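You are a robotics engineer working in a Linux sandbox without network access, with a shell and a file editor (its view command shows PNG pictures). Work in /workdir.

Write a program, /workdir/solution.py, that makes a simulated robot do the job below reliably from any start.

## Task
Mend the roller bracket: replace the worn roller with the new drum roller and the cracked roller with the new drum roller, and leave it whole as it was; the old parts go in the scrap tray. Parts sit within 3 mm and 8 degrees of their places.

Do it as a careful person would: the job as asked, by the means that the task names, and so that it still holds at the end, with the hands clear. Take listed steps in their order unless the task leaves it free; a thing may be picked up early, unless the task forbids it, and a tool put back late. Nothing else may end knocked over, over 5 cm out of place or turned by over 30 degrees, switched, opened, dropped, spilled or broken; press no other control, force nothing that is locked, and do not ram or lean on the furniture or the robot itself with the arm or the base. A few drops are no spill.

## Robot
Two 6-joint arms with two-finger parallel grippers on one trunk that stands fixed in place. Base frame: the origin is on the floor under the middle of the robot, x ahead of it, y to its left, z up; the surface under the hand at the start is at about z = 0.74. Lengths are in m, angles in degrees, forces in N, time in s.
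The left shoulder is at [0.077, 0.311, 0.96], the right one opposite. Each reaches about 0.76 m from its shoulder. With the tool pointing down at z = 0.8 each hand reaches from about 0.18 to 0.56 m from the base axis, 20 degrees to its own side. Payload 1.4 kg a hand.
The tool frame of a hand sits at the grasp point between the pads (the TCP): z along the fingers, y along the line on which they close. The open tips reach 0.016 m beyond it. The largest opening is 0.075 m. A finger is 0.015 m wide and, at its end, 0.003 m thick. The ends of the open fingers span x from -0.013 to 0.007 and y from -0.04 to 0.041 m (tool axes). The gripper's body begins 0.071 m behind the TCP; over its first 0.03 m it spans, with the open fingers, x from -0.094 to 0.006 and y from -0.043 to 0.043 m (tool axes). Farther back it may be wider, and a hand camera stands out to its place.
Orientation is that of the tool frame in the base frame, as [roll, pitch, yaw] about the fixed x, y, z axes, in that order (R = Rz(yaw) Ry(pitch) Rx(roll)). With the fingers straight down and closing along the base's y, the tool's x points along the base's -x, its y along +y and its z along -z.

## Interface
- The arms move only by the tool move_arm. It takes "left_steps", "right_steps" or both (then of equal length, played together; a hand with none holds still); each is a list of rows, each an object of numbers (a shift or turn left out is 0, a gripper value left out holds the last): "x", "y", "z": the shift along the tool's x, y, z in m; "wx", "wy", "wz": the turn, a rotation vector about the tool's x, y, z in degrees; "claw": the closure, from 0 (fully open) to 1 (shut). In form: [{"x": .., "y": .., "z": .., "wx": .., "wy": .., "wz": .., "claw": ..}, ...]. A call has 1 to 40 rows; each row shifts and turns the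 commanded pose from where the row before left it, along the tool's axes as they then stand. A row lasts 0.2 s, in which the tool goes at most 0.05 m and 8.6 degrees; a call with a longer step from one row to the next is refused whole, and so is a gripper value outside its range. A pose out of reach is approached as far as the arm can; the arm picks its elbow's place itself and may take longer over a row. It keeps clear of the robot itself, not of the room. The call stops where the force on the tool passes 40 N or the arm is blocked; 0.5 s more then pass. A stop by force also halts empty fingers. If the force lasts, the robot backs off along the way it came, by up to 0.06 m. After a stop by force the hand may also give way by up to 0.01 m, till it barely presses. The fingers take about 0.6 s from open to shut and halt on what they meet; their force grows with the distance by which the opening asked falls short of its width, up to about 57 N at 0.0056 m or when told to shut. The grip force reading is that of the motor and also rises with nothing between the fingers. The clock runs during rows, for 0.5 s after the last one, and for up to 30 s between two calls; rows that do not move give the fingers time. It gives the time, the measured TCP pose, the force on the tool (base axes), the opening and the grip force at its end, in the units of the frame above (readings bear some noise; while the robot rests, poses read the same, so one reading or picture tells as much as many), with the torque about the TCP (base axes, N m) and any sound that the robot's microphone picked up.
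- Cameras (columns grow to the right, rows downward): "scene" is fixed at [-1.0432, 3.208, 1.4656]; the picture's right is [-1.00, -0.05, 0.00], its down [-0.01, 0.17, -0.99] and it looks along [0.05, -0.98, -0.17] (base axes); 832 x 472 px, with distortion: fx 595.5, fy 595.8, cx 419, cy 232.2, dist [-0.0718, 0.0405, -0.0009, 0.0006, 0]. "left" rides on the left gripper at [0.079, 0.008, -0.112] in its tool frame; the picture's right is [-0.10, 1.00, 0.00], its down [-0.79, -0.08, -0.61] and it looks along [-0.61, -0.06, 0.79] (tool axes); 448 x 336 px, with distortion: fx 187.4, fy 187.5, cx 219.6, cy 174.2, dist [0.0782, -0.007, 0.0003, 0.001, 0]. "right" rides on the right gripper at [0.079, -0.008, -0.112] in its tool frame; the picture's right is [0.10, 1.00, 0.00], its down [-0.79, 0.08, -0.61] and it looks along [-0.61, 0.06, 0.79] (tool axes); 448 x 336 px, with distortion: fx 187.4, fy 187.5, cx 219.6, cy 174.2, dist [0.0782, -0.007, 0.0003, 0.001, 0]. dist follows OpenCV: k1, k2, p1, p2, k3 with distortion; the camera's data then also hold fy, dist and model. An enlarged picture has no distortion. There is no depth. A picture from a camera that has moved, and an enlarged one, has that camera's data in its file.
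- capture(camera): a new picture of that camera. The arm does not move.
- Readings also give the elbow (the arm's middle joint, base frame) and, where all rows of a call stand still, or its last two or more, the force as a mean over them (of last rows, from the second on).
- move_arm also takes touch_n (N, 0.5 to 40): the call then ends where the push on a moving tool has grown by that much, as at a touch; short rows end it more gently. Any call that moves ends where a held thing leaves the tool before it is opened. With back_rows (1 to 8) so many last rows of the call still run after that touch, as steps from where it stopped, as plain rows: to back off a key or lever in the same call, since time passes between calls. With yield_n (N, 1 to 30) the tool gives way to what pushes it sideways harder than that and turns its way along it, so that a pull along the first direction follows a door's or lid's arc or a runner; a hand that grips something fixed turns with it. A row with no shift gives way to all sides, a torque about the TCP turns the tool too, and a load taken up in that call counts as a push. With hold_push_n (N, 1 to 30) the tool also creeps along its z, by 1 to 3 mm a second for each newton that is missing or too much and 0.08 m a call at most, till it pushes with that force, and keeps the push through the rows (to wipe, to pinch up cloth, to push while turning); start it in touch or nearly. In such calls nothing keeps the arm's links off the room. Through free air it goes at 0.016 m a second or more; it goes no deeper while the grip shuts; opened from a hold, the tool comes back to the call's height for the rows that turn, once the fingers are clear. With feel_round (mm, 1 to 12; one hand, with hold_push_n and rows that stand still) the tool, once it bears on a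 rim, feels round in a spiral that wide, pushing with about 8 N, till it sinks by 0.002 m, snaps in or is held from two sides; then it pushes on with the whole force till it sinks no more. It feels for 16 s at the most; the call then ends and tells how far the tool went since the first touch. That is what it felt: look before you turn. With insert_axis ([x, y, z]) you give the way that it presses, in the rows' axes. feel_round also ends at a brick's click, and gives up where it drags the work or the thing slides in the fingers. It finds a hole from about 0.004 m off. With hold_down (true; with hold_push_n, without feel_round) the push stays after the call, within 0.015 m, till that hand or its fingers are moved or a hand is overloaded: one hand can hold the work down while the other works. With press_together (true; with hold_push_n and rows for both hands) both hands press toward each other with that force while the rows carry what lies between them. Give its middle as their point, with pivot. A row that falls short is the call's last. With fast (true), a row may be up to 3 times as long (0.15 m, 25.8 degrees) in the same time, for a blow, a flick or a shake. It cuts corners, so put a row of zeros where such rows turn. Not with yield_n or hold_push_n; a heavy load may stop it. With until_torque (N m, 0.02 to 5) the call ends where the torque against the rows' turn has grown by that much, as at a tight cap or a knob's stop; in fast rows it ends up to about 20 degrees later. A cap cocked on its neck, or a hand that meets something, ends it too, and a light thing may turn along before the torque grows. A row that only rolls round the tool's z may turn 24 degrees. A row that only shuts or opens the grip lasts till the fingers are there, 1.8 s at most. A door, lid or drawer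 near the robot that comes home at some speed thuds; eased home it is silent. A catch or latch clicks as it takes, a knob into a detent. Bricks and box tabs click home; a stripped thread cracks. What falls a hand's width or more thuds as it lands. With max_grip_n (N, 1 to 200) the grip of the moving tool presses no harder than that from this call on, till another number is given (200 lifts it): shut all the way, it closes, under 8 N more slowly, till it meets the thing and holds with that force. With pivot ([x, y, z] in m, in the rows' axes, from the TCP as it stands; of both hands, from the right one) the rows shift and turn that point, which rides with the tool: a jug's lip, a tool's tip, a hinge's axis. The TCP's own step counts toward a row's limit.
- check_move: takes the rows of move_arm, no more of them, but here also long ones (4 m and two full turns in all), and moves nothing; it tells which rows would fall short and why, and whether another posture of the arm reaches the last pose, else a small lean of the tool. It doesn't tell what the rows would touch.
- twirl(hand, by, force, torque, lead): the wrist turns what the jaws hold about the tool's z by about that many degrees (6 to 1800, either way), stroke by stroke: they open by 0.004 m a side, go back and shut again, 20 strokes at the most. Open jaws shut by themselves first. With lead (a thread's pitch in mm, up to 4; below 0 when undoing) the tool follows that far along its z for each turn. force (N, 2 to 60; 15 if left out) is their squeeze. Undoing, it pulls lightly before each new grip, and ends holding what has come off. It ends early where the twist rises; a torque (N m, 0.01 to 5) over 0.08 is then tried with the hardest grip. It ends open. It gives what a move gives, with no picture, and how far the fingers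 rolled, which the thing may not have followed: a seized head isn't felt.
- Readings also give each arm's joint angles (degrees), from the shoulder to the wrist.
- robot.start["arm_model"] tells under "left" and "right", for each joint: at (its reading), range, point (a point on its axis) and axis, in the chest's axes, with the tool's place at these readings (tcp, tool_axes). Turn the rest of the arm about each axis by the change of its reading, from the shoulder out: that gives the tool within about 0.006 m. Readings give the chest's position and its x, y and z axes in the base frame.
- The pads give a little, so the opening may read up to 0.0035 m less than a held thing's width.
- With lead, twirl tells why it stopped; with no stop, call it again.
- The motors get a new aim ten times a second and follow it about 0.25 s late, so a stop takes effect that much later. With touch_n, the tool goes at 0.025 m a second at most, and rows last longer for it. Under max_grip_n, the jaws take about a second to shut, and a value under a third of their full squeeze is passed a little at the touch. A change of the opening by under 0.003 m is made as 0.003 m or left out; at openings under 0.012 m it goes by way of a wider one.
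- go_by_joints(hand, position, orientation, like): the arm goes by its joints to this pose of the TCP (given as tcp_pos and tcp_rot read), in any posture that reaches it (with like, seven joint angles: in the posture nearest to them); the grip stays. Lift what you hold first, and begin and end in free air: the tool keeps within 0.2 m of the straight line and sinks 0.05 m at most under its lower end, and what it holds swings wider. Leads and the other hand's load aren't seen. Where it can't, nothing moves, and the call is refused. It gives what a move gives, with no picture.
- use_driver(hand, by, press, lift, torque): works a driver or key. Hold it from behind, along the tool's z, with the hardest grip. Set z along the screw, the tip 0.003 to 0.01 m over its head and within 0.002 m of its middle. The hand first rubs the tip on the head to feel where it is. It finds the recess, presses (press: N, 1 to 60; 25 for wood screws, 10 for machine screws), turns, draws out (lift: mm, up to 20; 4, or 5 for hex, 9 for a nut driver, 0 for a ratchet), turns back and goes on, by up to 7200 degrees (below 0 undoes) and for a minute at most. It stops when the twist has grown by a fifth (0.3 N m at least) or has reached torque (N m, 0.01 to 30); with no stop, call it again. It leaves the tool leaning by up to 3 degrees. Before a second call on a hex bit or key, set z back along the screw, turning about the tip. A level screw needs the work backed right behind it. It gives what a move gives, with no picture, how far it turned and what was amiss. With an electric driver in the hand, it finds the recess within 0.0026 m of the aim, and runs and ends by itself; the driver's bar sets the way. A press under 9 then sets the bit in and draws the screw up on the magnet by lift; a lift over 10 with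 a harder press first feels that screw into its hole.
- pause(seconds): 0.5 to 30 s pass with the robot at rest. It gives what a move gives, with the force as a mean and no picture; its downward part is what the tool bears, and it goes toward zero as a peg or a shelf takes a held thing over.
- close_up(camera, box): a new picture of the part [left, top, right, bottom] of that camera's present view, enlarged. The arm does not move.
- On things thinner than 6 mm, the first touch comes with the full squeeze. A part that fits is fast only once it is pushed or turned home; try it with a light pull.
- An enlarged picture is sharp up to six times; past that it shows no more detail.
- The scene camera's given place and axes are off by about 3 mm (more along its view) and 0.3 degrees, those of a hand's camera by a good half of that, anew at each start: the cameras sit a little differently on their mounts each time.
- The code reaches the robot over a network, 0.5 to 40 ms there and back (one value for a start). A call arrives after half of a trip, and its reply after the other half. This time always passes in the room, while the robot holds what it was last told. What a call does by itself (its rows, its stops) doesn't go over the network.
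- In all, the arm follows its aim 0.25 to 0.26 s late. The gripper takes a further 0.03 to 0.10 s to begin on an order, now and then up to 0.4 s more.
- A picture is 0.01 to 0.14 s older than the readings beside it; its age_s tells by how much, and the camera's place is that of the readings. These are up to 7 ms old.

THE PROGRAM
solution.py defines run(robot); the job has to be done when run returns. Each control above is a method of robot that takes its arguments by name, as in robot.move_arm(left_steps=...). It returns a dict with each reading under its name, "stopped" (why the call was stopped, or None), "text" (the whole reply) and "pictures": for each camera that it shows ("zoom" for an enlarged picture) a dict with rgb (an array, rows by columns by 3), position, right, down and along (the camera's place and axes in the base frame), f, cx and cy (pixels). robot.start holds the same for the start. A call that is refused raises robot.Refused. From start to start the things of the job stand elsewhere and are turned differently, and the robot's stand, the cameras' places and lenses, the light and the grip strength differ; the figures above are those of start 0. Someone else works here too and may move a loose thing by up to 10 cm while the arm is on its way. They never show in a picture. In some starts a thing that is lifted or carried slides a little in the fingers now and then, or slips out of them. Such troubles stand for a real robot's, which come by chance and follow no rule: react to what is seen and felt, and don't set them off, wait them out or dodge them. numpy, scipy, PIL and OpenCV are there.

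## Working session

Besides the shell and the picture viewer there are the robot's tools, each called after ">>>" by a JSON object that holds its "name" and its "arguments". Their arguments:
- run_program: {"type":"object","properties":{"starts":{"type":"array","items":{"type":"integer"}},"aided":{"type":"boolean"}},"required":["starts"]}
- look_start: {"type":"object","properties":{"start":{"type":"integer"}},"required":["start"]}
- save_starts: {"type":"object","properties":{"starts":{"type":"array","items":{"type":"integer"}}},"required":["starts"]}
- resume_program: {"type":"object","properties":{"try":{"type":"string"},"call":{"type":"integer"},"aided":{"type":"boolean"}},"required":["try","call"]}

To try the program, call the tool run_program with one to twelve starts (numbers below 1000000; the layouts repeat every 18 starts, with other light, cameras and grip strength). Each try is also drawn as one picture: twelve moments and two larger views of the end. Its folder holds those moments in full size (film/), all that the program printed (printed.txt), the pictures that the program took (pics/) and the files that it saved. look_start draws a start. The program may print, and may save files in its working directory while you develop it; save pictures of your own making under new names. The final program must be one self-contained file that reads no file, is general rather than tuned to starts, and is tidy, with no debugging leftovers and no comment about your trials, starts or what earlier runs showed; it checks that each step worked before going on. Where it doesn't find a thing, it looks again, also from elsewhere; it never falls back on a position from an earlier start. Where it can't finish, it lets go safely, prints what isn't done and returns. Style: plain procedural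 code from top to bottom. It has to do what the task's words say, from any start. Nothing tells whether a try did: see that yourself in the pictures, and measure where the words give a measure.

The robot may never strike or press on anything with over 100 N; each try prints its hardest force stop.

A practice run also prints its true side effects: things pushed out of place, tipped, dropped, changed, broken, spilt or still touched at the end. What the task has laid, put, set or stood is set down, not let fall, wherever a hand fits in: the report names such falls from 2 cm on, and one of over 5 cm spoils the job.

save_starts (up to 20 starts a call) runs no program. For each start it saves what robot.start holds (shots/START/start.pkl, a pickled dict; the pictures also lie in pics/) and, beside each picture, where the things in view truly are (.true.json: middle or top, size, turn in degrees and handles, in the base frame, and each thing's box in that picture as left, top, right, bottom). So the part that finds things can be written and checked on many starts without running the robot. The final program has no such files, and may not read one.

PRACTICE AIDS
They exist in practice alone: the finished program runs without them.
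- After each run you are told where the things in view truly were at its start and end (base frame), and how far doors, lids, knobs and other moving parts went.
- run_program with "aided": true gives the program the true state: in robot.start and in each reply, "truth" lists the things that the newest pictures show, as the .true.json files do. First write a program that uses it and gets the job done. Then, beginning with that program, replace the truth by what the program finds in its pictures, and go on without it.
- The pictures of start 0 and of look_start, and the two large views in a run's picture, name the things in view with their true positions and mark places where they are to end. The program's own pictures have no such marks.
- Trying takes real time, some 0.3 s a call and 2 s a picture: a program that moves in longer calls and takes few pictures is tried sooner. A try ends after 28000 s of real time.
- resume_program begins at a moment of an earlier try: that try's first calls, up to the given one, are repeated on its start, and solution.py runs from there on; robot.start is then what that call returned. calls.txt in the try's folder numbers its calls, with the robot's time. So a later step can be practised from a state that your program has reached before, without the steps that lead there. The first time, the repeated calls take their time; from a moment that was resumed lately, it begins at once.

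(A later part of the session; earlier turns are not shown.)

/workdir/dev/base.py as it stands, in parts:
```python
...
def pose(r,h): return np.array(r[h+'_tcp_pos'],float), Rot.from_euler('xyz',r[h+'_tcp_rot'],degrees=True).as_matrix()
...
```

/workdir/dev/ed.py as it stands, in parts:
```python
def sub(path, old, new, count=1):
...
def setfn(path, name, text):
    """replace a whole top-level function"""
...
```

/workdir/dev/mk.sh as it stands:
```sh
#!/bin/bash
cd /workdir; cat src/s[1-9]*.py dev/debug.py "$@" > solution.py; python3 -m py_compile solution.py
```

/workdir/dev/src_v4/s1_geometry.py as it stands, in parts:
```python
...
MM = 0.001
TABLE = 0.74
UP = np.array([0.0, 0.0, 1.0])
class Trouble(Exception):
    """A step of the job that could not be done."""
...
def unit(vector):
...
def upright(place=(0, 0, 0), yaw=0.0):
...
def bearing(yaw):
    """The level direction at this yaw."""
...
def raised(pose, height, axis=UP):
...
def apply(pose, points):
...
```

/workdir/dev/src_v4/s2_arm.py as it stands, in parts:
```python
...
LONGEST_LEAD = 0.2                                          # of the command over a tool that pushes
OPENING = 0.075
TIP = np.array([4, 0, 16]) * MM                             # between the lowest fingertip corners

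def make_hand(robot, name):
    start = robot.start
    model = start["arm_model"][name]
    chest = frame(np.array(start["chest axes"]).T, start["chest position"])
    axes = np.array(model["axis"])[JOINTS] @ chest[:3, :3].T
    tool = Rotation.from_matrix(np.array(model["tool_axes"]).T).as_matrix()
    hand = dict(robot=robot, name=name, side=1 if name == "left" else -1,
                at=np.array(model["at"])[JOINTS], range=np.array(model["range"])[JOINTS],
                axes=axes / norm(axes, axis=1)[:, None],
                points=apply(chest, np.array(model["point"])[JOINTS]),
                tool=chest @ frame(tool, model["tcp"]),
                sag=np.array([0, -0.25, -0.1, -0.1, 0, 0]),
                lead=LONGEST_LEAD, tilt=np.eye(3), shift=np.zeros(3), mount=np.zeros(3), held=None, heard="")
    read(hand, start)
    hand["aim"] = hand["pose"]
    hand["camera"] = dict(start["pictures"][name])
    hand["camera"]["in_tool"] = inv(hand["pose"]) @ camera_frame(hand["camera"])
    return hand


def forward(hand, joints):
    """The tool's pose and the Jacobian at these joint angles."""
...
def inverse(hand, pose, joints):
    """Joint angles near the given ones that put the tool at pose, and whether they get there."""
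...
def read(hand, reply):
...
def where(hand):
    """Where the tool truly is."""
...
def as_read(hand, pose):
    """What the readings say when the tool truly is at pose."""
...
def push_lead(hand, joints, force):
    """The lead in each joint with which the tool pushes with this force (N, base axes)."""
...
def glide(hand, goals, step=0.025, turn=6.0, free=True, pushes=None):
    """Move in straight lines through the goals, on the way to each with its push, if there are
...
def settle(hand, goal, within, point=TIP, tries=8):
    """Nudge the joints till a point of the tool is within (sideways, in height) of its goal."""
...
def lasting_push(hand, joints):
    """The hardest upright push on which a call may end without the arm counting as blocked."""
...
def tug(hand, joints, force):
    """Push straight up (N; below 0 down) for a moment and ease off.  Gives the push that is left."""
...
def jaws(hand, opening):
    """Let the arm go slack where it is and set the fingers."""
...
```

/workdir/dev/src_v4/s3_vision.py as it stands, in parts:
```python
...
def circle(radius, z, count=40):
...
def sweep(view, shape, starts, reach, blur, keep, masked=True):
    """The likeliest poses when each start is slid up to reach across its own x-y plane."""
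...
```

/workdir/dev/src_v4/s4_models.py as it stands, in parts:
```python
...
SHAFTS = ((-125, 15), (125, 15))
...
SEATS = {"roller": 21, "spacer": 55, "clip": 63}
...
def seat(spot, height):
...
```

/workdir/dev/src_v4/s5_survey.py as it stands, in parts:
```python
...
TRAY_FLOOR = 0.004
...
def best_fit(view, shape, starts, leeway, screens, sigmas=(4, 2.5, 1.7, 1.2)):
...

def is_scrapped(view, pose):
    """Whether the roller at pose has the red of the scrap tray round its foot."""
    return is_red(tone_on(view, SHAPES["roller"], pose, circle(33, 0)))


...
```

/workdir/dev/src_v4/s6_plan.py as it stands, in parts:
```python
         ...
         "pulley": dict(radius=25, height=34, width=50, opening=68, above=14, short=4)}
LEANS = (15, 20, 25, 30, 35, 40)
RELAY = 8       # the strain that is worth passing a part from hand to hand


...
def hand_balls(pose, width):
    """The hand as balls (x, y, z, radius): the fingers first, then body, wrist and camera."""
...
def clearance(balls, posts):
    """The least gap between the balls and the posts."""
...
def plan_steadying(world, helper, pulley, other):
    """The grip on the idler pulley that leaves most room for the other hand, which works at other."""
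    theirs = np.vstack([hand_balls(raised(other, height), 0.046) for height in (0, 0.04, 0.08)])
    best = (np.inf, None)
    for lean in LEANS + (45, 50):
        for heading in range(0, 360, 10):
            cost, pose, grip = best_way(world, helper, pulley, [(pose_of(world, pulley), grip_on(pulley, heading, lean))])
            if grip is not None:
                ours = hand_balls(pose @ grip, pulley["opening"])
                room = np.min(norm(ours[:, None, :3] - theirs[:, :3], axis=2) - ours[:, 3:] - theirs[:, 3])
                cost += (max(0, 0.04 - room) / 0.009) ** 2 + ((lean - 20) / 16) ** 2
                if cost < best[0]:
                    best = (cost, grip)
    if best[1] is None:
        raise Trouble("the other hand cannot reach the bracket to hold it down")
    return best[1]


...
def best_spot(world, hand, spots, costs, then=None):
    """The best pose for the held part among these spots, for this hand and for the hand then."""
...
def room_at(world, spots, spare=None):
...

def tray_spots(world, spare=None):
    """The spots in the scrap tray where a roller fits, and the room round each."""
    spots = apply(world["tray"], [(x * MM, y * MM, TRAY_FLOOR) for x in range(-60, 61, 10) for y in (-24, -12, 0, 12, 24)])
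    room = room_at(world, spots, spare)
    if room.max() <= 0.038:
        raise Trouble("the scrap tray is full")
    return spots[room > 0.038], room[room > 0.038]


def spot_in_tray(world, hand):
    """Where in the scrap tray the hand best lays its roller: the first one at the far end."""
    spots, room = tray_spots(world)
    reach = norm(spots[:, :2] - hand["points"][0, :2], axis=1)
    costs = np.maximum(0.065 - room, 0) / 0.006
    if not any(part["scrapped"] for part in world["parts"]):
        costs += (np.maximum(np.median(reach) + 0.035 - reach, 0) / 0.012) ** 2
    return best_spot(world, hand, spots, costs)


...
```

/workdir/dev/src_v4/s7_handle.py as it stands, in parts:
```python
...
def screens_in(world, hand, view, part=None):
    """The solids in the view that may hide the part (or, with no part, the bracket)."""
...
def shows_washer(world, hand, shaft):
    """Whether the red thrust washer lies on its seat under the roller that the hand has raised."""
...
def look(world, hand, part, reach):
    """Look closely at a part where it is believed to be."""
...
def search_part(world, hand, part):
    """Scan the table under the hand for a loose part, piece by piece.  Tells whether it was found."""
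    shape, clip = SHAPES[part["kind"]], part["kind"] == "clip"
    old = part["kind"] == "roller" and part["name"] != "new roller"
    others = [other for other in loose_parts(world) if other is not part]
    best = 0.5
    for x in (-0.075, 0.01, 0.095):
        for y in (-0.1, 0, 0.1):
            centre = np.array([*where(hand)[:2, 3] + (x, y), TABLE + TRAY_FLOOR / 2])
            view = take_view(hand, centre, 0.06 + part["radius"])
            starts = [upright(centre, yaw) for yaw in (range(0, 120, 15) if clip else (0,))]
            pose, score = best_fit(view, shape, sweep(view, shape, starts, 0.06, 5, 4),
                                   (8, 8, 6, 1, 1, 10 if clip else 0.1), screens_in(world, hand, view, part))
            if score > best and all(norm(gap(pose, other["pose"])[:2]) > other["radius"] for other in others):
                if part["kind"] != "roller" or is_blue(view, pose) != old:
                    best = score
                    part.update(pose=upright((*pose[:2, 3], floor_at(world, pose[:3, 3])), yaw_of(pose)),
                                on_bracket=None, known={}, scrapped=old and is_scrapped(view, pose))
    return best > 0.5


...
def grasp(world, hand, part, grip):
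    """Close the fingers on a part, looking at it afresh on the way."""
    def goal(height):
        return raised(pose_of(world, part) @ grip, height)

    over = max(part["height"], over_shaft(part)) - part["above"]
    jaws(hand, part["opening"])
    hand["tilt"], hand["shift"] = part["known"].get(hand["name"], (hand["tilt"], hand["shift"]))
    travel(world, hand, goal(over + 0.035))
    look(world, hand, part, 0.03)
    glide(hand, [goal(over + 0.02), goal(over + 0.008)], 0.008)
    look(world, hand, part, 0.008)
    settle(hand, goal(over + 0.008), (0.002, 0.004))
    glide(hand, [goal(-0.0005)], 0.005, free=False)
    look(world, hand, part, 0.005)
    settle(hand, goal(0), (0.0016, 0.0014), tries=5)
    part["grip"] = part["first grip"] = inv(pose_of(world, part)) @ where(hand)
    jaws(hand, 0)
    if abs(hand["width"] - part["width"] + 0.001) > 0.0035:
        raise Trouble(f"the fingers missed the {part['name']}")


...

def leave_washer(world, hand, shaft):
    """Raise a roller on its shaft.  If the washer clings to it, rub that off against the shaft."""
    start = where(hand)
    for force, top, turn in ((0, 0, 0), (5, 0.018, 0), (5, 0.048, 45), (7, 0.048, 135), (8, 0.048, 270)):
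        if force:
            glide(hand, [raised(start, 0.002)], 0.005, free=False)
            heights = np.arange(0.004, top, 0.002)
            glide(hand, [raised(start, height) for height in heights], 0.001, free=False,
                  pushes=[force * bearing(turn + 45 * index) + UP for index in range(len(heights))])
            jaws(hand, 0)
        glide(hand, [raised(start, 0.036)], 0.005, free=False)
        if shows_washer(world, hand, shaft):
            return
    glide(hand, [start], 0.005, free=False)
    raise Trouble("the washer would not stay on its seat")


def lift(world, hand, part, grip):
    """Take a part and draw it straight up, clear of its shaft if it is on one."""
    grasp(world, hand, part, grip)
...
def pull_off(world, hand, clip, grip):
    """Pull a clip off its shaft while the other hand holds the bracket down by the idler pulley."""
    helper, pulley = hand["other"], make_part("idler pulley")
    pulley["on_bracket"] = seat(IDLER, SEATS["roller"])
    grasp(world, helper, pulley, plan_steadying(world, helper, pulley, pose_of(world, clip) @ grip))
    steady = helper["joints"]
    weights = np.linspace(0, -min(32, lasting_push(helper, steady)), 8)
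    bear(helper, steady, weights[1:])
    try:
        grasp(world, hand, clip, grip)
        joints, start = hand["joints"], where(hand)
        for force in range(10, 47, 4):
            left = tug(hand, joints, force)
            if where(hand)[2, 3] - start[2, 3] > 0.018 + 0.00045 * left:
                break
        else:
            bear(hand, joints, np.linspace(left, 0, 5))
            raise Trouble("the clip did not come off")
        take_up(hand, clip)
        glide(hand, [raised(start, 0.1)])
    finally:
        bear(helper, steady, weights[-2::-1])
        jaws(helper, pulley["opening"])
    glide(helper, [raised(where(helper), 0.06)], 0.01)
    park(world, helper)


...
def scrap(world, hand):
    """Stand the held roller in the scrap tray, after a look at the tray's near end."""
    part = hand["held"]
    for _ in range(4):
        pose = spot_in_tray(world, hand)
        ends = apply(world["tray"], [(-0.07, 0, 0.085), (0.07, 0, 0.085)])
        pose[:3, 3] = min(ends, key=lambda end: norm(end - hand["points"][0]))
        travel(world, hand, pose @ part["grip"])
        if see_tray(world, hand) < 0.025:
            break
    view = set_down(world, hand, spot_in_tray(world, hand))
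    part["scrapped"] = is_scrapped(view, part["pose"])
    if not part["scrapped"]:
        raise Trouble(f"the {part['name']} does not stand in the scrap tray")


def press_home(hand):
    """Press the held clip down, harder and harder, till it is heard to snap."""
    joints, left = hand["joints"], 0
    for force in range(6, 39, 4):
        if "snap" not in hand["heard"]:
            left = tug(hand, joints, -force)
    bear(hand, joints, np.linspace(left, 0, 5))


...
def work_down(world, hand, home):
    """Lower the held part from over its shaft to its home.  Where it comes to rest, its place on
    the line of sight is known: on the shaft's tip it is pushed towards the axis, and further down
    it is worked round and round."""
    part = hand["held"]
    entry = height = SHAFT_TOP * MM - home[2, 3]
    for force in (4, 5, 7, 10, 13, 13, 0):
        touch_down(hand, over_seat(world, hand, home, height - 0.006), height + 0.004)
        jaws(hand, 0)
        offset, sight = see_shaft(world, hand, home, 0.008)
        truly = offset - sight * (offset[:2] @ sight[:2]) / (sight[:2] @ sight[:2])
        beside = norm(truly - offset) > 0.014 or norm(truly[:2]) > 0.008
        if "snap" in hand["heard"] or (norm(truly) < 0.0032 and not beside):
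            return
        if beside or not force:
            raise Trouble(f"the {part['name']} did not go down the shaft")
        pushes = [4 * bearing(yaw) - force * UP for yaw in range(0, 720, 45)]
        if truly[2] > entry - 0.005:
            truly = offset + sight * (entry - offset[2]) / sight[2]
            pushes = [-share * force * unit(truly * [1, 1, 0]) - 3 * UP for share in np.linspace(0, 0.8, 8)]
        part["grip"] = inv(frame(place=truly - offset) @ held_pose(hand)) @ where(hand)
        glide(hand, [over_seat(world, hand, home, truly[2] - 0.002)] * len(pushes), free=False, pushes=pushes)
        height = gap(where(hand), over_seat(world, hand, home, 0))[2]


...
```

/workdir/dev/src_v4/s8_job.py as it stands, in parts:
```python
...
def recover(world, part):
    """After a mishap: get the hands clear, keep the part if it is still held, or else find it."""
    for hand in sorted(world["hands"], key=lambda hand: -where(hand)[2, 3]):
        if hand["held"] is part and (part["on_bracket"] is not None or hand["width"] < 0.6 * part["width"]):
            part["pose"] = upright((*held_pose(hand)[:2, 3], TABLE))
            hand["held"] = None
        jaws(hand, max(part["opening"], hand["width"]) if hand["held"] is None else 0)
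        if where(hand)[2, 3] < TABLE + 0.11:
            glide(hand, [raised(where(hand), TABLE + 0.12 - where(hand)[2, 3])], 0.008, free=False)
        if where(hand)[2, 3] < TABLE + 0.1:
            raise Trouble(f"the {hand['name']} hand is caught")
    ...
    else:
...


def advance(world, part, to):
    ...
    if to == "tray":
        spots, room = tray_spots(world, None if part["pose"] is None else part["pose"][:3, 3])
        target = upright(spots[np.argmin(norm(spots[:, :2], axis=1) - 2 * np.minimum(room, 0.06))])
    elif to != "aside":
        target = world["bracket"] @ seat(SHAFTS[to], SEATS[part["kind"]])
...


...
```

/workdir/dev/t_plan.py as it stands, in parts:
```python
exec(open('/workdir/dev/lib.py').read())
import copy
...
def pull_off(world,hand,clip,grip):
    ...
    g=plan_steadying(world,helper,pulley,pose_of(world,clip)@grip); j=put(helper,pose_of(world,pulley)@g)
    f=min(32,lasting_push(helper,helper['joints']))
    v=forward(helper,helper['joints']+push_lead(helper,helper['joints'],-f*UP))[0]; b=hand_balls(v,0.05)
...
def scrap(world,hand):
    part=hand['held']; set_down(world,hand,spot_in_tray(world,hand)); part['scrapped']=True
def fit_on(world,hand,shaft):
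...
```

```bash
cd /workdir/dev && cat > /tmp/e.py <<'E'
import sys; sys.path.insert(0,'/workdir/dev')
from ed import *
# ---- reach
sub(A,'''OPENING = 0.075
''','''STRAIGHTEST = 28                                            # degrees that the elbow always stays bent
OPENING = 0.075
''')
sub(A,'''    read(hand, start)
    hand["aim"] = hand["pose"]
''','''    hand["range"][2, 0] = STRAIGHTEST
    read(hand, start)
    hand["aim"] = hand["pose"]
''')
sub(P,'RELAY = 8       # the strain','RELAY = 4       # the strain')
sub(P,'''LEANS = (15, 20, 25, 30, 35, 40)
''','''LEANS = (15, 20, 25, 30, 35, 40)
STAND = 0.145   # how far ahead the robot's own stand reaches
''')
setfn(P,'strain','''
def posture(hand, pose):
    """The joint angles with which the hand works at pose, and whether they get there."""
    reach = pose[:2, 3] - hand["points"][0, :2]
    return inverse(hand, as_read(hand, pose), np.array([-np.degrees(np.arctan2(reach[1], reach[0])), 35, 95, 35, 90, 0]))


def hardest_push(hand, joints, most):
    """The hardest push down, up to most, whose command stays clear of the robot's stand."""
    for force in np.arange(most, 0, -1):
        balls = hand_balls(forward(hand, joints + push_lead(hand, joints, -force * UP))[0], 0.05)
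        if (balls[:, 0] - balls[:, 3]).min() > STAND + 0.008:
            return force
    return 0


def strain(hand, pose, width, posts, rise=0.06):
    """How awkward it is for the hand to work at pose and to rise from it: infinite if it can't."""
    balls = hand_balls(pose, width)
    room = min(clearance(balls, posts), (balls[:, 0] - balls[:, 3]).min() - STAND,
               (balls[8:, 2] - balls[8:, 3]).min() - TABLE)
    if room < 0.002:
        return np.inf
    cost = 0.0
    for height in (0, rise):
        joints, reached = posture(hand, raised(pose, height))
        margin = np.minimum(joints - hand["range"][:, 0], hand["range"][:, 1] - joints).min()
        if not reached or margin < 5:
            return np.inf
        cost = max(cost, (max(0, 76 - joints[2]) / 10) ** 2 + (max(0, 15 - margin) / 6) ** 2)
    return cost + (max(0, 0.022 - room) / 0.007) ** 2 + ((joints[4] - 90) / 14) ** 2 + (joints[5] / 70) ** 2
''')
sub(P,'''                cost += (max(0, 0.04 - room) / 0.009) ** 2 + ((lean - 20) / 16) ** 2
                if cost < best[0]:
''','''                cost += (max(0, 0.04 - room) / 0.009) ** 2 + ((lean - 20) / 16) ** 2
                cost += ((HOLD - hardest_push(helper, posture(helper, pose @ grip)[0], HOLD)) / 4) ** 2
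                if cost < best[0]:
''')
sub(P,'''RELAY = 4 ''','''HOLD = 32       # N with which the bracket is held down
RELAY = 4 ''')
sub(P,'''"""The grip on the idler pulley that leaves most room for the other hand, which works at other."""''',
'''"""The grip on the idler pulley that holds it down best and leaves room for the hand at other."""''')
sub(H,'-min(32, lasting_push(helper, steady))','-hardest_push(helper, steady, min(HOLD, lasting_push(helper, steady)))')
sub(H,'''            left = tug(hand, joints, -force)''','''            left = tug(hand, joints, -hardest_push(hand, joints, force))''')
# ---- tray spots
setfn(P,'tray_spots','''
def tray_spots(world, part):
    """The spots in the scrap tray where the roller fits, and how poor each is.  The first roller
    leaves the near end to the second."""
    spots = apply(world["tray"], [(x * MM, y * MM, TRAY_FLOOR) for x in range(-60, 61, 10) for y in (-24, -12, 0, 12, 24)])
    room = room_at(world, spots, None if part["pose"] is None else part["pose"][:3, 3])
    if room.max() <= 0.038:
        raise Trouble("the scrap tray is full")
    costs = np.maximum(0.065 - room, 0) / 0.006
    if not any(other["scrapped"] for other in world["parts"]):
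        costs += (np.maximum(world["tray"][0, 3] + 0.04 - spots[:, 0], 0) / 0.012) ** 2
    return spots[room > 0.038], costs[room > 0.038]
''')
setfn(P,'spot_in_tray','''
def spot_in_tray(world, hand):
    return best_spot(world, hand, *tray_spots(world, hand["held"]))
''')
sub(J,'''        spots, room = tray_spots(world, None if part["pose"] is None else part["pose"][:3, 3])
        target = upright(spots[np.argmin(norm(spots[:, :2], axis=1) - 2 * np.minimum(room, 0.06))])
''','''        spots, costs = tray_spots(world, part)
        target = upright(spots[np.argmin(costs + spots[:, 0] / 0.02)])
''')
E
python3 /tmp/e.py; cat > pl.sh <<'E'
cd /workdir/dev; python3 t_plan.py 0 1 2 3 4 5 6 7 8 > /tmp/p1.txt &  python3 t_plan.py 9 10 11 12 13 14 15 16 17 > /tmp/p2.txt; wait; cat /tmp/p1.txt /tmp/p2.txt
E
bash pl.sh
```

```text
0 0 | (h35:87 f28 x267) L20:82 >123 | L20:85 >125 | L20:87 >121@34,4 R20:97 >85@53,-24 | L20:114 >87 | L20:125 >85 | L20:123 >82 x300 11s
0 1 | (h40:119 f30 x212) R20:91 >125 | R20:93 >110 | R15:87 >107@45,-24 | L25:96 >74 | R20:110 >93 | R20:125 >91 x241 7s
1 0 | (h45:78 f21 x248) L25:78 >118 | L25:79 >112 | L25:82 >133@32,10 R40:115 >63@65,-18 | L25:75 >82 | L25:112 >79 | L25:118 >78 x313 15s
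1 1 | (h20:92 f32 x264) R25:77 >110 | L25:85 >119 | R25:81 >69@58,-17 | L40:70 >110 | L25:119 >85 | R25:110 >77 x296 7s
2 0 | (h40:101 f26 x224) L20:96 >130 | L20:97 >121 | L20:99 >116@36,6 R35:111 >72@63,-25 | L20:82 >99 | L20:121 >97 | L20:130 >96 x265 11s
2 1 | (h35:103 f30 x223) R25:79 >118 | R25:80 >113 | R25:83 >86@55,-26 | L40:74 >69 | R25:113 >80 | R25:118 >79 x308 9s
3 0 | (h40:114 f29 x196) L20:124 >114 | L20:127 >142 | R30:79 >79@58,-25 | L20:97 >128 | L20:142 >127 | L20:114 >124 x147 7s
3 1 | (h35:121 f32 x167) R25:82 >123 | R25:86 >123 | R20:80 >95@50,-25 | L35:82 >76 | R25:123 >86 | R25:123 >82 x255 7s
4 0 | (h40:79 f24 x277) L20:126 >148 | L20:128 >117 | L20:129 >140@30,10 R35:109 >76@62,-26 | L20:80 >129 | L20:117 >128 | L20:148 >126 x194 9s
4 1 | (h35:119 f32 x197) R40:50 >101 | L35:74 >83 | L35:74 >112@42,-2 R20:90 >81@54,-25 | L35:66 >74 | L35:83 >74 | L35:87 >73 x318 12s
5 0 | (h35:107 f30 x182) L20:88 >126 | L20:90 >136 | L20:92 >135@28,8 R20:98 >80@55,-29 | L20:108 >92 | L20:136 >90 | L20:126 >88 x266 10s
5 1 | (h35:126 f32 x153) R20:117 >143 | R20:119 >113 | R15:114 >104@47,-29 | L25:82 >100 | R20:113 >119 | R20:143 >117 x195 6s
6 0 | (h35:93 f28 x243) L20:91 >126 | L20:92 >128 | L20:94 >118@36,6 R20:89 >88@53,-24 | L20:112 >94 | L20:128 >92 | L20:126 >91 x292 12s
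6 1 | (h35:109 f31 x221) R20:86 >120 | R20:87 >104 | R20:90 >117@44,-25 | L35:105 >78 | R20:104 >87 | R20:120 >86 x273 9s
7 0 | (h35:85 f27 x266) L25:85 >123 | L25:86 >113 | L20:80 >97@40,0 R20:97 >85@54,-26 | L20:112 >80 | L25:113 >86 | L25:123 >85 x302 12s
7 1 | (h35:97 f29 x260) R25:81 >121 | R25:82 >108 | R20:75 >114@45,-26 | L20:86 >114@38,6 R25:95 >84 | R25:108 >82 | R25:121 >81 x295 10s
8 0 | (h35:118 f32 x170) L20:92 >127 | L20:92 >118 | R30:75 >100@54,-30 | L20:110 >95 | L20:118 >92 | L20:127 >92 x250 7s
8 1 | (h35:102 f30 x187) R20:107 >139 | R20:108 >136 | R15:103 >106@45,-29 | L25:83 >135@32,10 R20:85 >110 | R20:136 >108 | R20:139 >107 x230 7s
9 0 | (h35:89 f28 x206) L20:120 >150 | L20:120 >142 | L20:123 >140@30,12 R25:90 >71@58,-19 | L20:102 >123 | L20:142 >120 | L20:150 >120 x211 11s
9 1 | (h35:132 f32 x157) R20:80 >119 | R20:81 >119 | R20:84 >94@50,-20 | L25:78 >88 | R20:119 >81 | R20:119 >80 x261 6s
10 0 | (h50:75 f19 x243) L20:88 >123 | L20:89 >129 | L20:92 >127@32,10 R20:91 >78@53,-13 | L20:102 >92 | L20:129 >89 | L20:123 >88 x296 10s
10 1 | (h30:111 f32 x260) R30:71 >112 | L20:84 >124 | R30:78 >115@46,-12 | L25:76 >95 | L20:124 >84 | L20:106 >83 x287 9s
11 0 | (h35:106 f30 x164) L20:122 >137 | L20:123 >91 | L20:126 >138@24,6 R20:111 >93@53,-25 | L20:109 >126 | L20:91 >123 | L20:137 >122 x202 12s
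11 1 | (h35:139 f32 x146) R20:110 >140 | L20:96 >111 | R15:107 >112@44,-23 | L20:77 >98 | L20:111 >96 | R20:140 >110 x156 8s
12 0 | (h35:102 f30 x200) L20:114 >142 | L20:115 >90 | L20:118 >136@28,8 R20:100 >93@53,-25 | L20:109 >118 | L20:90 >115 | L20:142 >114 x226 9s
12 1 | (h35:132 f32 x151) R20:103 >136 | L20:83 >110 | R20:107 >119@44,-23 | L20:77 >85 | L20:110 >83 | R20:136 >103 x196 5s
13 0 | (h35:94 f28 x226) L20:111 >143 | L20:112 >85 | L20:114 >137@30,10 R20:92 >82@56,-25 | L20:114 >114 | L20:85 >112 | L20:143 >111 x235 8s
13 1 | (h35:125 f32 x174) R20:87 >124 | R20:88 >120 | R20:90 >110@48,-23 | L25:95 >79 | R20:120 >88 | R20:124 >87 x259 5s
14 0 | (h35:80 f27 x257) L20:91 >128 | L20:92 >119 | L20:94 >110@36,4 R30:109 >69@61,-24 | L20:112 >94 | L20:119 >92 | L20:128 >91 x293 9s
14 1 | (h35:107 f31 x231) R25:76 >116 | R25:76 >106 | R25:79 >92@54,-23 | L35:101 >73 | R25:106 >76 | R25:116 >76 x292 5s
15 0 | (h35:114 f32 x173) L20:109 >138 | L20:109 >83 | R30:69 >102@53,-25 | L20:111 >112 | L20:83 >109 | L20:138 >109 x217 6s
15 1 | (h35:118 f32 x159) R20:103 >136 | R20:103 >130 | R15:98 >109@45,-24 | L30:95 >73 | R20:130 >103 | R20:136 >103 x238 6s
16 0 | (h40:98 f26 x215) L20:120 >140 | L20:121 >94 | L20:123 >135@30,12 R20:84 >82@54,-20 | L20:112 >123 | L20:94 >121 | L20:140 >120 x185 12s
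16 1 | (h35:123 f32 x163) R25:74 >115 | R25:76 >111 | R25:79 >117@45,-19 | L30:97 >77 | R25:111 >76 | R25:115 >74 x307 8s
17 0 | (h35:86 f27 x228) L20:78 >118 | L20:79 >125 | L20:82 >130@32,10 R20:86 >86@53,-23 | L20:107 >82 | L20:125 >79 | L20:118 >78 x306 13s
17 1 | (h35:118 f32 x189) R20:94 >79 | R20:97 >130 | R15:91 >108@44,-24 | L25:82 >89 | R20:130 >97 | R20:79 >94 x274 7s
```

```bash
cd /workdir/dev && cat > /tmp/e.py <<'E'
import sys; sys.path.insert(0,'/workdir/dev')
from ed import *
sub(P,'''def strain(hand''','''def holding_push(hand, joints):
    """The push with which the hand holds the bracket down."""
    return hardest_push(hand, joints, min(HOLD, lasting_push(hand, joints)))


def strain(hand''')
sub(P,'hardest_push(helper, posture(helper, pose @ grip)[0], HOLD)) / 4','holding_push(helper, posture(helper, pose @ grip)[0])) / 5')
sub(P,'HOLD = 32       # N with which the bracket is held down','HOLD = 32       # N with which the bracket is best held down')
sub(H,'-hardest_push(helper, steady, min(HOLD, lasting_push(helper, steady)))','-holding_push(helper, steady)')
# ---- grasp
sub(H,'''    glide(hand, [goal(over + 0.02), goal(over + 0.008)], 0.008)
    look(world, hand, part, 0.008)
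    settle(hand, goal(over + 0.008), (0.002, 0.004))
    glide(hand, [goal(-0.0005)], 0.005, free=False)
    look(world, hand, part, 0.005)
    settle(hand, goal(0), (0.0016, 0.0014), tries=5)
''','''    for _ in range(3):
        glide(hand, [goal(over + 0.02), goal(over + 0.008)], 0.008)
        look(world, hand, part, 0.012)
        settle(hand, goal(over + 0.008), (0.002, 0.004))
        glide(hand, [goal(-0.0005)], 0.005, free=False)
        look(world, hand, part, 0.005)
        settle(hand, goal(0), (0.0016, 0.0014), tries=4)
        if norm(apply(where(hand), TIP) - apply(goal(0), TIP)) < 0.003 + part["height"] / 12:
            break
    else:
        raise Trouble(f"the fingers did not get round the {part['name']}")
''')
setfn(H,'leave_washer','''
def leave_washer(world, hand, shaft):
    """Raise a roller on its shaft.  If the washer clings to it, rub that off against the shaft."""
    start = where(hand)
    with suppress(Trouble):
        for force, top, turn in ((0, 0, 0), (5, 0.018, 0), (5, 0.048, 45), (7, 0.048, 135), (8, 0.048, 270)):
            if force:
                glide(hand, [raised(start, 0.002)], 0.005, free=False)
                heights = np.arange(0.004, top, 0.002)
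                glide(hand, [raised(start, height) for height in heights], 0.001, free=False,
                      pushes=[force * bearing(turn + 45 * index) + UP for index in range(len(heights))])
                jaws(hand, 0)
            glide(hand, [raised(start, 0.036)], 0.005, free=False)
            if shows_washer(world, hand, shaft):
                return
    hand["held"]["on_bracket"] = seat(SHAFTS[shaft], SEATS["roller"])
    glide(hand, [start], 0.005, free=False)
    raise Trouble("the roller did not come off without its washer")
''')
sub(H,'''        pushes = [4 * bearing(yaw) - force * UP for yaw in range(0, 720, 45)]
''','''        pushes = [min(force, 6) * bearing(yaw) - force * UP for yaw in range(0, 720, 45)]
''')
sub(H,'''            pushes = [-share * force * unit(truly * [1, 1, 0]) - 3 * UP for share in np.linspace(0, 0.8, 8)]
''','''            pushes[:8] = [-share * force * unit(truly * [1, 1, 0]) - 3 * UP for share in np.linspace(0, 0.8, 8)]
''')
sub(H,'''on the shaft's tip it is pushed towards the axis, and further down
    it is worked round and round."""''','''it is worked round and round, and on the shaft's tip it is first
    pushed towards the axis."""''')
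sub(S,'''def is_scrapped(view, pose):''','''def is_scrapped(view, pose, screens):''')
sub(S,'''pose, circle(33, 0)))''','''pose, circle(33, 0), screens))''')
sub(H,'is_scrapped(view, part["pose"])','is_scrapped(view, part["pose"], screens_in(world, hand, view, part))')
sub(H,'''            pose, score = best_fit(view, shape, sweep(view, shape, starts, 0.06, 5, 4),
                                   (8, 8, 6, 1, 1, 10 if clip else 0.1), screens_in(world, hand, view, part))
''','''            screens = screens_in(world, hand, view, part)
            pose, score = best_fit(view, shape, sweep(view, shape, starts, 0.06, 5, 4),
                                   (8, 8, 6, 1, 1, 10 if clip else 0.1), screens)
''')
sub(H,'is_scrapped(view, pose))','is_scrapped(view, pose, screens))')
sub(J,'jaws(hand, max(part["opening"], hand["width"]) if hand["held"] is None else 0)','jaws(hand, hand["width"] + 0.02 if hand["held"] is None else 0)')
E
python3 /tmp/e.py; sed -i "s/f=min(32,lasting_push(helper,helper\['joints'\]))/f=holding_push(helper,helper['joints'])/" t_plan.py; bash pl.sh | awk '{print $1,$2,$4,$5,$6,$7}' | paste - - - -
```

```text
0 0 (h30:79 f31 x277) L20:82	0 1 (h35:113 f32 x221) R20:91	1 0 (h45:78 f21 x248) L25:78	1 1 (h20:92 f32 x264) R25:77
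2 0 (h35:93 f29 x251) L20:96	2 1 (h35:103 f30 x223) R25:79	3 0 (h35:108 f32 x205) L20:124	3 1 (h35:121 f32 x167) R25:82
4 0 (h40:79 f24 x277) L20:126	4 1 (h35:119 f32 x197) R40:50	5 0 (h35:107 f30 x182) L20:88	5 1 (h35:126 f31 x155) R20:117
6 0 (h35:93 f28 x243) L20:91	6 1 (h35:109 f31 x221) R20:86	7 0 (h35:85 f27 x266) L25:85	7 1 (h35:97 f29 x260) R25:81
8 0 (h35:118 f32 x170) L20:92	8 1 (h35:102 f30 x187) R20:107	9 0 (h35:89 f28 x225) L20:120	9 1 (h35:132 f32 x157) R20:80
10 0 (h45:67 f20 x248) L20:88	10 1 (h30:111 f32 x260) R30:71	11 0 (h35:106 f30 x164) L20:122	11 1 (h35:139 f29 x153) R20:110
12 0 (h35:102 f30 x200) L20:114	12 1 (h35:132 f31 x153) R20:103	13 0 (h35:94 f28 x226) L20:111	13 1 (h35:125 f32 x174) R20:87
14 0 (h35:80 f27 x257) L20:91	14 1 (h35:107 f31 x231) R25:76	15 0 (h35:114 f32 x173) L20:109	15 1 (h35:118 f32 x159) R20:103
16 0 (h35:89 f29 x243) L20:120	16 1 (h35:123 f32 x163) R25:74	17 0 (h30:77 f30 x238) L20:78	17 1 (h35:118 f32 x189) R20:94
```

```bash
cd /workdir && awk '/^# advance cracked roller/{p=1} /^# advance new roller 1/{p=0} p{print}' runs/030_start44/printed.txt | sed -n '10,48p' | cut -c1-130
```

```text
  305 r settle 1 [-2.   0.3 -1.6] -> [-0.7 -0.3 -0.5] r=[ 0.2 -0.5  0.1] True
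  306 r jaws 0 -> 56.9 moved=[-0.7  0.5 -0.5]
  307 r glide [ 426.9 -167.7  804.9] e=[-0.4  0.3  0. ] r=0.1 F=[-0.8 -0.3 -4. ]
    v308 bracket 0.64/107 d=[0.4 1.3 1.2] r=[-0.3  0.3 -0.2]
  washer False [[4.62, 0.24, -0.0], [4.77, 0.18, 0.0]]
  309 r glide [ 426.9 -167.7  770.9] e=[-0.8  0.3  6.3] r=0.1 F=[-1.1 -0.8  7.9]
  310 r PUSH [ 426.9 -167.7  784.9] e=[ 0.2 -2.3 -4. ] r=0.4 F=[ 1.8  4.6 -6.8]
  311 r jaws 0 -> 56.8 moved=[-0.6  2.3 -0.3] z=32.2
  312 r glide [ 426.9 -167.7  804.9] e=[-0.5  0.5 -2.5] r=0.2 F=[ 0.2  0.3 -4.4]
    v313 bracket 0.64/110 d=[-0.5  0.5  0.2] r=[ 0.1 -0.1  0. ]
  washer False [[4.59, 0.26, -0.0], [4.75, 0.18, 0.01]]
  314 r glide [ 426.9 -167.7  770.9] e=[-0.4 -0.7  6.3] r=0.5 F=[-0.3  0.2 10.8]
  316 r PUSH [ 426.9 -167.7  814.9] e=[-0.7 -2.6 -5.2] r=0.6 F=[ 1.   3.5 -6.4]
  317 r jaws 0 -> 56.8 moved=[-0.3  2.7 -0.4] z=60.9
  318 r glide [ 426.9 -167.7  804.9] e=[-1.4 -0.5 -1.9] r=0.2 F=[-0.3 -1.   1.9]
    v319 bracket 0.60/112 d=[-1.  -1.1 -0.2] r=[-0.1  0.6 -0.1]
  washer False [[4.57, 0.23, -0.0], [4.74, 0.18, 0.0]]
  320 r glide [ 426.9 -167.7  770.9] e=[-1.6  0.6  6.4] r=0.1 F=[-0.6 -0.8  8.2]
  322 r PUSH [ 426.9 -167.7  814.9] e=[-1.7 -1.6 -8.7] r=0.8 F=[-6.1 -0.2 -7.5]
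  323 r jaws 0 -> 56.8 moved=[-2.4  0.4 -0.7] z=56.9
  324 r glide [ 426.9 -167.7  804.9] e=[-4.1 -1.  -0.2] r=1.2 F=[3.8 1.1 0. ]
    v325 bracket 0.62/107 d=[-1.7 -1.  -0.1] r=[-0.1  0.1 -1. ]
  washer False [[4.64, 0.24, -0.0], [4.77, 0.18, 0.0]]
  326 r glide [ 426.9 -167.7  770.9] e=[-5.  -1.2  7. ] r=1.3 F=[-1.  -0.8  9.1]
  329 r PUSH [ 426.9 -167.7  814.9] e=[-2.9  0.8 -2.5] r=0.7 F=[ 6.  -3.5 -5.8]
  330 r jaws 0 -> 57.0 moved=[ 2.7 -1.  -0.5] z=63.4
  331 r glide [ 426.9 -167.7  804.9] e=[ 0.2 -2.   0.4] r=0.4 F=[ 0.3 -0.6  3.3]
    v332 bracket 0.62/138 d=[ 2.8 -1.3  0.2] r=[ 0.3 -0.1  1.3]
  washer True [[4.29, 1.07, 0.27], [4.79, 0.18, 0.01]]
  333 r glide [ 426.9 -167.7  839.9] e=[-2.8  0.4 -2.5] r=0.9 F=[ 0.2 -0.5 -4.6]
    v334 held 0.68/192 d=[  1.2   0.8 -10.4] r=[ 0.5 -1.4 -0. ]
  335 r glide [ 418.2 -297.7  844. ] e=[-5.  -0.5 -3.5] r=1.4 F=[-0.9  0.5  1.8]
    tray [ 500. -300.] -2 was [ 495. -300.] -2
  337 r glide [ 443.2 -298.4  788. ] e=[-0.2  1.  -2.2] r=0.7 F=[-5.2  0.7  0.4]
    v338 held 0.68/191 d=[ 0.4 -0.1  0.2] r=[-0.2 -1.8  0. ]
  339 r glide [ 442.9 -298.3  764.8] e=[-0.8  0.8  0.1] r=0.1 F=[ 1.2 -0.3  2.4]
  340 r glide [ 442.9 -298.3  758.8] e=[0.6 0.3 2. ] r=0.0 F=[0.4 1.  3.1]
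  341 r glide [ 442.9 -298.3  754.8] e=[0.7 0.7 5.6] r=0.2 F=[-1.7  0.3  6.2]
  342 r jaws 0 -> 57.0 moved=[0.5 0.2 0.9] z=2.6
```

```bash
cd /workdir && for i in 6 7 8 9 10; do echo "--- x$i"; cat dev/x$i.py | cut -c1-200; done; for r in 019 020 021 022 023 024; do echo == $r; grep 'snap\|washer' runs/${r}_start39/printed.txt | cut -c1-150 | head -14; done
```

```text
--- x6
def work(hand, poses, force):
    joints=hand['joints']; aims=[]; 
    for pose in poses:
        new=inverse(hand,as_read(hand,pose),joints)[0]
        per=np.degrees(forward(hand,new)[1].T[:,:3]@hand['tilt'][2]/STIFFNESS)
        aims.append(new+hand['sag']+force*per+np.clip((new-joints)/0.15,-1,1)*friction(new)); joints=new
    drive(hand,aims,2); r=hand['reply']
    print('  work',DBG['calls'],'e',gap(where(hand),poses[-1])[:3]*1000,np.degrees(gap(where(hand),poses[-1])[3:]),'F',r[hand['name']+'_wrist_force'])
def run(robot):
    W,tag=load_state(robot,'/workdir/runs/017_start39/state082.pkl'); L=W['hands']['left']; R=W['hands']['right']; old=W['parts'][2]
    grip=plan_grip(W,L,old)[1]; grasp(W,L,old,grip); take_up(L,old)
    c=lambda: apply(W['bracket'],np.array([*SHAFTS[0],25])*MM)
    start=where(L)
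    def stuck(name):
        glide(L,[raised(start,0.036)],0.005,free=False); snap(L,name,c(),0.04)
        return not any(t['name'].startswith('thrust') and norm(np.array(t['centre'][:2])-c()[:2])<0.02 for t in DBG['truth'])
    # press only
    j=L['joints']; bear(L,j,np.linspace(0,-15,6)); bear(L,j,np.linspace(-15,0,6))
    if not stuck('s_press'): return
    # twist
    glide(L,[raised(start,-0.001)],0.005,free=False)
    work(L,[turned_about(start,UP*np.radians(a),c()) for a in (0,0,5,10,15,10,5,0,-5,-10,-15,-10,-5,0)],-8); jaws(L,0)
    if not stuck('s_twist'): return
    # shake on the shaft
    glide(L,[raised(start,0.02)],0.005,free=False)
    d=where(L)[2,:3]
    row=lambda s: dict(zip('xyz',map(float,d*s)))
    read(L,L['robot'].move_arm(left_steps=[row(.025),row(-.05),row(.05),row(-.05),row(.05),row(-.05),row(.025),{'x':0.}],fast=True))
    if not stuck('s_shake'): return
    # table slide
    glide(L,[raised(start,0.075)],0.005,free=False)
    pose=spot_on_table(W,L); travel(W,L,raised(pose@old['grip'],0.025)); check_held(L)
    touch_down(L,raised(pose@old['grip'],0.005),0.03); jaws(L,0); s=where(L); p=held_pose(L)[:3,3]
    snap(L,'s_table',p,0.05)
    back=s[:3,0]*[1,1,0]; back/=norm(back)
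    work(L,[raised(s,a,back) for a in (0,0,.005,.01,.015,.02,.025,.03,.035)],-8); jaws(L,0)
    snap(L,'s_slid',p,0.05)
    glide(L,[raised(where(L),0.04)],0.005,free=False); snap(L,'s_lifted',p,0.05)
--- x7
def work(hand, poses, force, rest=2):
    joints=hand['joints']; aims=[]; 
    for pose in poses:
        new=inverse(hand,as_read(hand,pose),joints)[0]
        per=np.degrees(forward(hand,new)[1].T[:,:3]@(hand['tilt'].T@np.array(force))/STIFFNESS)
        aims.append(new+hand['sag']+per+np.clip((new-joints)/0.15,-1,1)*friction(new)); joints=new
    drive(hand,aims,rest); r=hand['reply']
    print('  work',DBG['calls'],'e',gap(where(hand),poses[-1])[:3]*1000,np.degrees(gap(where(hand),poses[-1])[3:]),'F',r[hand['name']+'_wrist_force'],'z',round((held_pose(hand)[2,3]-TABLE)*1000,1))
def run(robot):
    W,tag=load_state(robot,'/workdir/runs/017_start39/state082.pkl'); L=W['hands']['left']; R=W['hands']['right']; old=W['parts'][2]
    grip=plan_grip(W,L,old)[1]; grasp(W,L,old,grip); take_up(L,old)
    c=lambda: apply(W['bracket'],np.array([*SHAFTS[0],25])*MM)
    start=where(L)
    def stuck(name):
        snap(L,name,c(),0.04)
        print([ (t['name'],t['centre']) for t in DBG['truth'] if 'bracket' in t['name']])
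        return not any(t['name'].startswith('thrust') and norm(np.array(t['centre'][:2])-c()[:2])<0.02 for t in DBG['truth'])
    side=start[:3,1]*[1,1,0]
    for k,F in enumerate((5,9)):
        glide(L,[raised(start,0.034)],0.005,free=False)
        for h in range(36,50,2):
            work(L,[raised(start,(h-1)*MM),raised(start,h*MM)],side*F,1)
        jaws(L,0)
        if not stuck(f's_shear{k}'): return
    # over the tip
    for h in range(48,62,2):
        work(L,[raised(start,(h-1)*MM),raised(start,h*MM)],side*6,1)
    jaws(L,0); stuck('s_tip')
--- x8
def work(hand, poses, force, rest=2):
    joints=hand['joints']; aims=[]; 
    for pose in poses:
        new=inverse(hand,as_read(hand,pose),joints)[0]
        per=np.degrees(forward(hand,new)[1].T[:,:3]@(hand['tilt'].T@np.array(force))/STIFFNESS)
        aims.append(new+hand['sag']+per+np.clip((new-joints)/0.15,-1,1)*friction(new)); joints=new
    drive(hand,aims,rest); r=hand['reply']
    print('  work',DBG['calls'],'e',gap(where(hand),poses[-1])[:3]*1000,np.degrees(gap(where(hand),poses[-1])[3:]),'F',r[hand['name']+'_wrist_force'],'z',round((held_pose(hand)[2,3]-TABLE)*1000,1))
def run(robot):
    W,tag=load_state(robot,'/workdir/runs/017_start39/state082.pkl'); L=W['hands']['left']; R=W['hands']['right']; old=W['parts'][2]
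    grip=plan_grip(W,L,old)[1]; grasp(W,L,old,grip); take_up(L,old)
    c=lambda: apply(W['bracket'],np.array([*SHAFTS[0],25])*MM)
    start=where(L)
    def stuck(name):
        snap(L,name,c(),0.04)
        print([ (t['name'],t['centre']) for t in DBG['truth'] if 'bracket' in t['name']])
        return not any(t['name'].startswith('thrust') and norm(np.array(t['centre'][:2])-c()[:2])<0.02 for t in DBG['truth'])
    side=start[:3,1]*[1,1,0]
    for k,(F,lo,hi) in enumerate(((5,2,16),(-5,2,16),(8,2,16),(5,16,38),(5,36,50))):
        glide(L,[raised(start,lo*MM)],0.005,free=False)
        work(L,[raised(start,h*MM) for h in range(lo,hi+1,2)],side*F+UP*1.0,1)
        jaws(L,0)
        if hi<36: glide(L,[raised(start,0.036)],0.005,free=False)
        if not stuck(f's_rub{k}'): return
--- x9
def resume(robot,path):
    world,tag=load_state(robot,path); P=world['parts']; part=P[tag[1]]; to=tag[2] if len(tag)>2 else None
    return world,P,part,to
def run(robot):
    world,P,part,to=resume(robot,'/workdir/runs/017_start39/state082.pkl')
    for h in world['hands'].values(): reset_aim(h) if 0 else None
    try:
        for p,t in ((P[2],'tray'),(P[6],0),(P[1],0),(P[0],0)): bring(world,p,t)
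        for h in world['hands'].values():
            park(world,h); p=h['pose']; reset_aim(h); print('reset',gap(h['pose'],p)[:3]*1000); glide(h,[raised(where(h),-0.05)]); glide(h,[raised(where(h),0.05)])
    finally: print((' '*99+'\n')*20)
--- x10
def run(robot):
    world,P,part,to=resume(robot,'/workdir/runs/025_start40/state022.pkl')
    hand,grip,_=plan_route(world,part,None)
    h=other_hand(world,hand); pulley=make_part('idler pulley'); pulley['on_bracket']=seat(IDLER,SEATS['roller'])
    grasp(world,h,pulley,plan_steadying(world,h,pulley,pose_of(world,part)@grip))
    J=h['joints']
    def B(tag,forces,rest=1):
        t=h['reply']['time']; p=h['pose']; a=h['aim']
        try: _bear(h,J,forces,rest); s=''
        except Trouble as e: s='BLOCKED '+str(e)[26:60]
        aim=forward(h,J+h['sag']+push_lead(h,J,UP*forces[-1]))[0]; lag=gap(aim,h['pose'])
        print('T',tag,np.round(forces[-1]),'dt',round(h['reply']['time']-t,1),'lag',round(norm(lag[:3])*1000),round(np.degrees(norm(lag[3:]))),'cmd',round(norm(gap(aim,a)[:3])*1000),'moved',round(norm
        return bool(s)
    def back(f):
        B('back',np.linspace(f,0,6))
    for f in range(12,37,3):
        if B('steps',[-f+1.5,-f]): f=0; break
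    back(-f)
    b=B('ramp',np.linspace(0,-32,9)[1:],2)
    if not b: b=B('still',[-32],2)
    if not b: b=B('more',[-33,-34],1)
    back(0 if b else -32)
    b=B('ramp',np.linspace(0,-15,5)[1:],1)
    for k in range(2):
        if not b: b=B('pulse',[-21,-27,-33,-33,-33,-33,-33,-33,-33,-33,-33,-33,-27,-21,-15],1)
    if not b: b=B('big',[-21,-27,-33],1)
    if not b: b=B('dip',[-27,-21,-27,-33,-35],1)
    back(0 if b else -35)
    b=B('ramp long',np.linspace(0,-34,9)[1:],12)
    back(0 if b else -34)
    print((' '*2600+'\n'))
== 019
  snap s_up t 136.4 [('worn r', [0.351, 0.142, 0.812], -59.0, 0), ('cracke', [0.48, -0.073, 0.778], -59.0, 0)]
  snap s_wait0 t 141.9 [('worn r', [0.351, 0.142, 0.812], -59.0, 0), ('cracke', [0.48, -0.073, 0.778], -59.0, 0)]
  snap s_wait1 t 147.4 [('worn r', [0.351, 0.142, 0.812], -59.0, 0), ('cracke', [0.48, -0.073, 0.778], -59.0, 0)]
  snap s_wait2 t 158.0 [('worn r', [0.351, 0.142, 0.812], -59.0, 0), ('cracke', [0.48, -0.073, 0.778], -59.0, 0)]
  snap s_wait3 t 178.5 [('worn r', [0.351, 0.142, 0.812], -59.0, 0), ('cracke', [0.48, -0.073, 0.778], -59.0, 0)]
  snap s_wait4 t 209.1 [('worn r', [0.351, 0.142, 0.813], -59.0, 0), ('cracke', [0.48, -0.073, 0.778], -59.0, 0)]
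== 020
  snap s_press t 142.7 [('thrust', [0.39, 0.019, 0.759], -59.0, 0), ('worn r', [0.352, 0.142, 0.811], -59.0, 0), ('cracke', [0.48, -0.073, 0.778], -59
  snap s_twist t 152.9 [('thrust', [0.39, 0.019, 0.759], -59.0, 0), ('worn r', [0.352, 0.142, 0.811], -59.0, 0), ('cracke', [0.48, -0.073, 0.778], -59
  snap s_shake t 158.3 [('thrust', [0.39, 0.019, 0.759], -59.0, 0), ('worn r', [0.351, 0.142, 0.81], -59.0, 0), ('cracke', [0.48, -0.073, 0.778], -59.
  snap s_table t 169.2 [('thrust', [0.39, 0.019, 0.759], -59.0, 0), ('worn r', [0.393, 0.282, 0.76], -48.0, 2), ('cracke', [0.48, -0.073, 0.778], -59.
  snap s_slid t 173.6 [('thrust', [0.39, 0.019, 0.759], -59.0, 0), ('worn r', [0.363, 0.283, 0.76], -48.0, 1), ('cracke', [0.48, -0.073, 0.778], -59.0
  snap s_lifted t 176.2 [('thrust', [0.39, 0.019, 0.759], -59.0, 0), ('worn r', [0.363, 0.283, 0.799], -48.0, 1), ('cracke', [0.48, -0.073, 0.778], -5
== 021
  snap s_shear0 t 145.7 [('thrust', [0.352, 0.142, 0.759], -57.0, 0), ('thrust', [0.39, 0.019, 0.759], -59.0, 0), ('worn r', [0.352, 0.144, 0.821], -5
== 022
  snap s_rub0 t 142.0 [('thrust', [0.39, 0.019, 0.759], -59.0, 0), ('worn r', [0.352, 0.142, 0.811], -59.0, 0), ('cracke', [0.48, -0.073, 0.778], -59.
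  snap s_rub1 t 150.1 [('thrust', [0.352, 0.142, 0.759], -56.0, 0), ('thrust', [0.39, 0.019, 0.759], -59.0, 0), ('worn r', [0.352, 0.142, 0.812], -59.
== 023
  washer False [[4.409999847412109, 0.1599999964237213, -0.019999999552965164], [4.630000114440918, 0.11999999731779099, -0.019999999552965164]]
  washer True [[4.110000133514404, 1.0800000429153442, 0.27000001072883606], [4.670000076293945, 0.12999999523162842, -0.019999999552965164]]
== 024
  washer False [[4.41, 0.18, -0.03], [4.63, 0.12, -0.02]]
  washer True [[4.15, 1.08, 0.27], [4.67, 0.13, -0.02]]
    !! 282 left ['heard: snap'] snap
```

```bash
cd /workdir && for d in runs/025_* runs/030_*; do echo -n "$d: "; awk '/^# advance/{printf "%s", (w?" | ":""); w=0; z="-"} / jaws 0 .* z=/{z=$NF} /  washer/{printf "%s:%s ", z, substr($2,1,1); w=1}' $d/printed.txt; echo; done; grep -h -A2 '  washer True' runs/025_*/printed.txt runs/030_*/printed.txt | grep held | cut -c1-90
```

```text
runs/025_start40: -:F z=25.1:T  | -:F z=29.4:T  | 
runs/025_start41: -:F z=28.5:F z=61.3:T  | -:F z=35.3:F z=64.8:T  | 
runs/025_start42: -:T  | -:F z=26.7:T  | 
runs/025_start43: 
runs/030_start44: -:F z=29.3:F z=58.6:T  | -:F z=32.2:F z=60.9:F z=56.9:F z=63.4:T  | 
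runs/030_start45: -:F z=19.7:F  | 
runs/030_start46: -:F z=30.5:F z=56.4:T  | -:F z=25.0:F z=52.0:T  | 
runs/030_start48: -:T  | 
runs/030_start49: -:F z=22.4:F z=55.4:T  | -:F z=26.2:T  | 
runs/030_start50: -:F z=30.2:T  | -:F z=29.2:F z=63.3:T  | 
    v112 held 0.59/167 d=[ 1.6 -0.5  1. ] r=[ 0.1 -0.3  0. ]
    v114 held 0.52/161 d=[-2.3  0.1 -0.1] r=[-0.3 -0.1  0. ]
    v342 held 0.61/186 d=[0.4 0.6 0. ] r=[-0.4 -0.1  0. ]
    v107 held 0.63/154 d=[0.3 0.1 2.3] r=[ 0.1 -0.1  0. ]
    v334 held 0.69/183 d=[0.9 0.1 2. ] r=[-0.4 -0.2  0. ]
    v107 held 0.65/178 d=[ 0.8 -0.7 -0. ] r=[-0.2 -0.   0. ]
    v334 held 0.68/192 d=[  1.2   0.8 -10.4] r=[ 0.5 -1.4 -0. ]
    v105 held 0.50/168 d=[ 0.2 -0.2  0.7] r=[-0.5 -0.1  0. ]
    v395 held 0.63/170 d=[1.  1.2 2.1] r=[-0.3 -0.3  0. ]
    v103 held 0.54/161 d=[ 0.4 -0.6  0.2] r=[-0.  -0.3  0. ]
    v158 held 0.50/156 d=[-2.4  0.2  3.3] r=[-0.5 -0.6  0. ]
    v372 held 0.58/173 d=[ 1.  -0.   0.9] r=[-0.2 -0.3  0. ]
    v96 held 0.69/177 d=[ 0.5 -0.1 -0.1] r=[-0.1  0.   0. ]
    v317 held 0.67/182 d=[ 0.3 -0.4 -0.1] r=[-0.4  0.   0. ]
```

```bash
cd /workdir && dev/mk.sh
```

```text
(no output)
```

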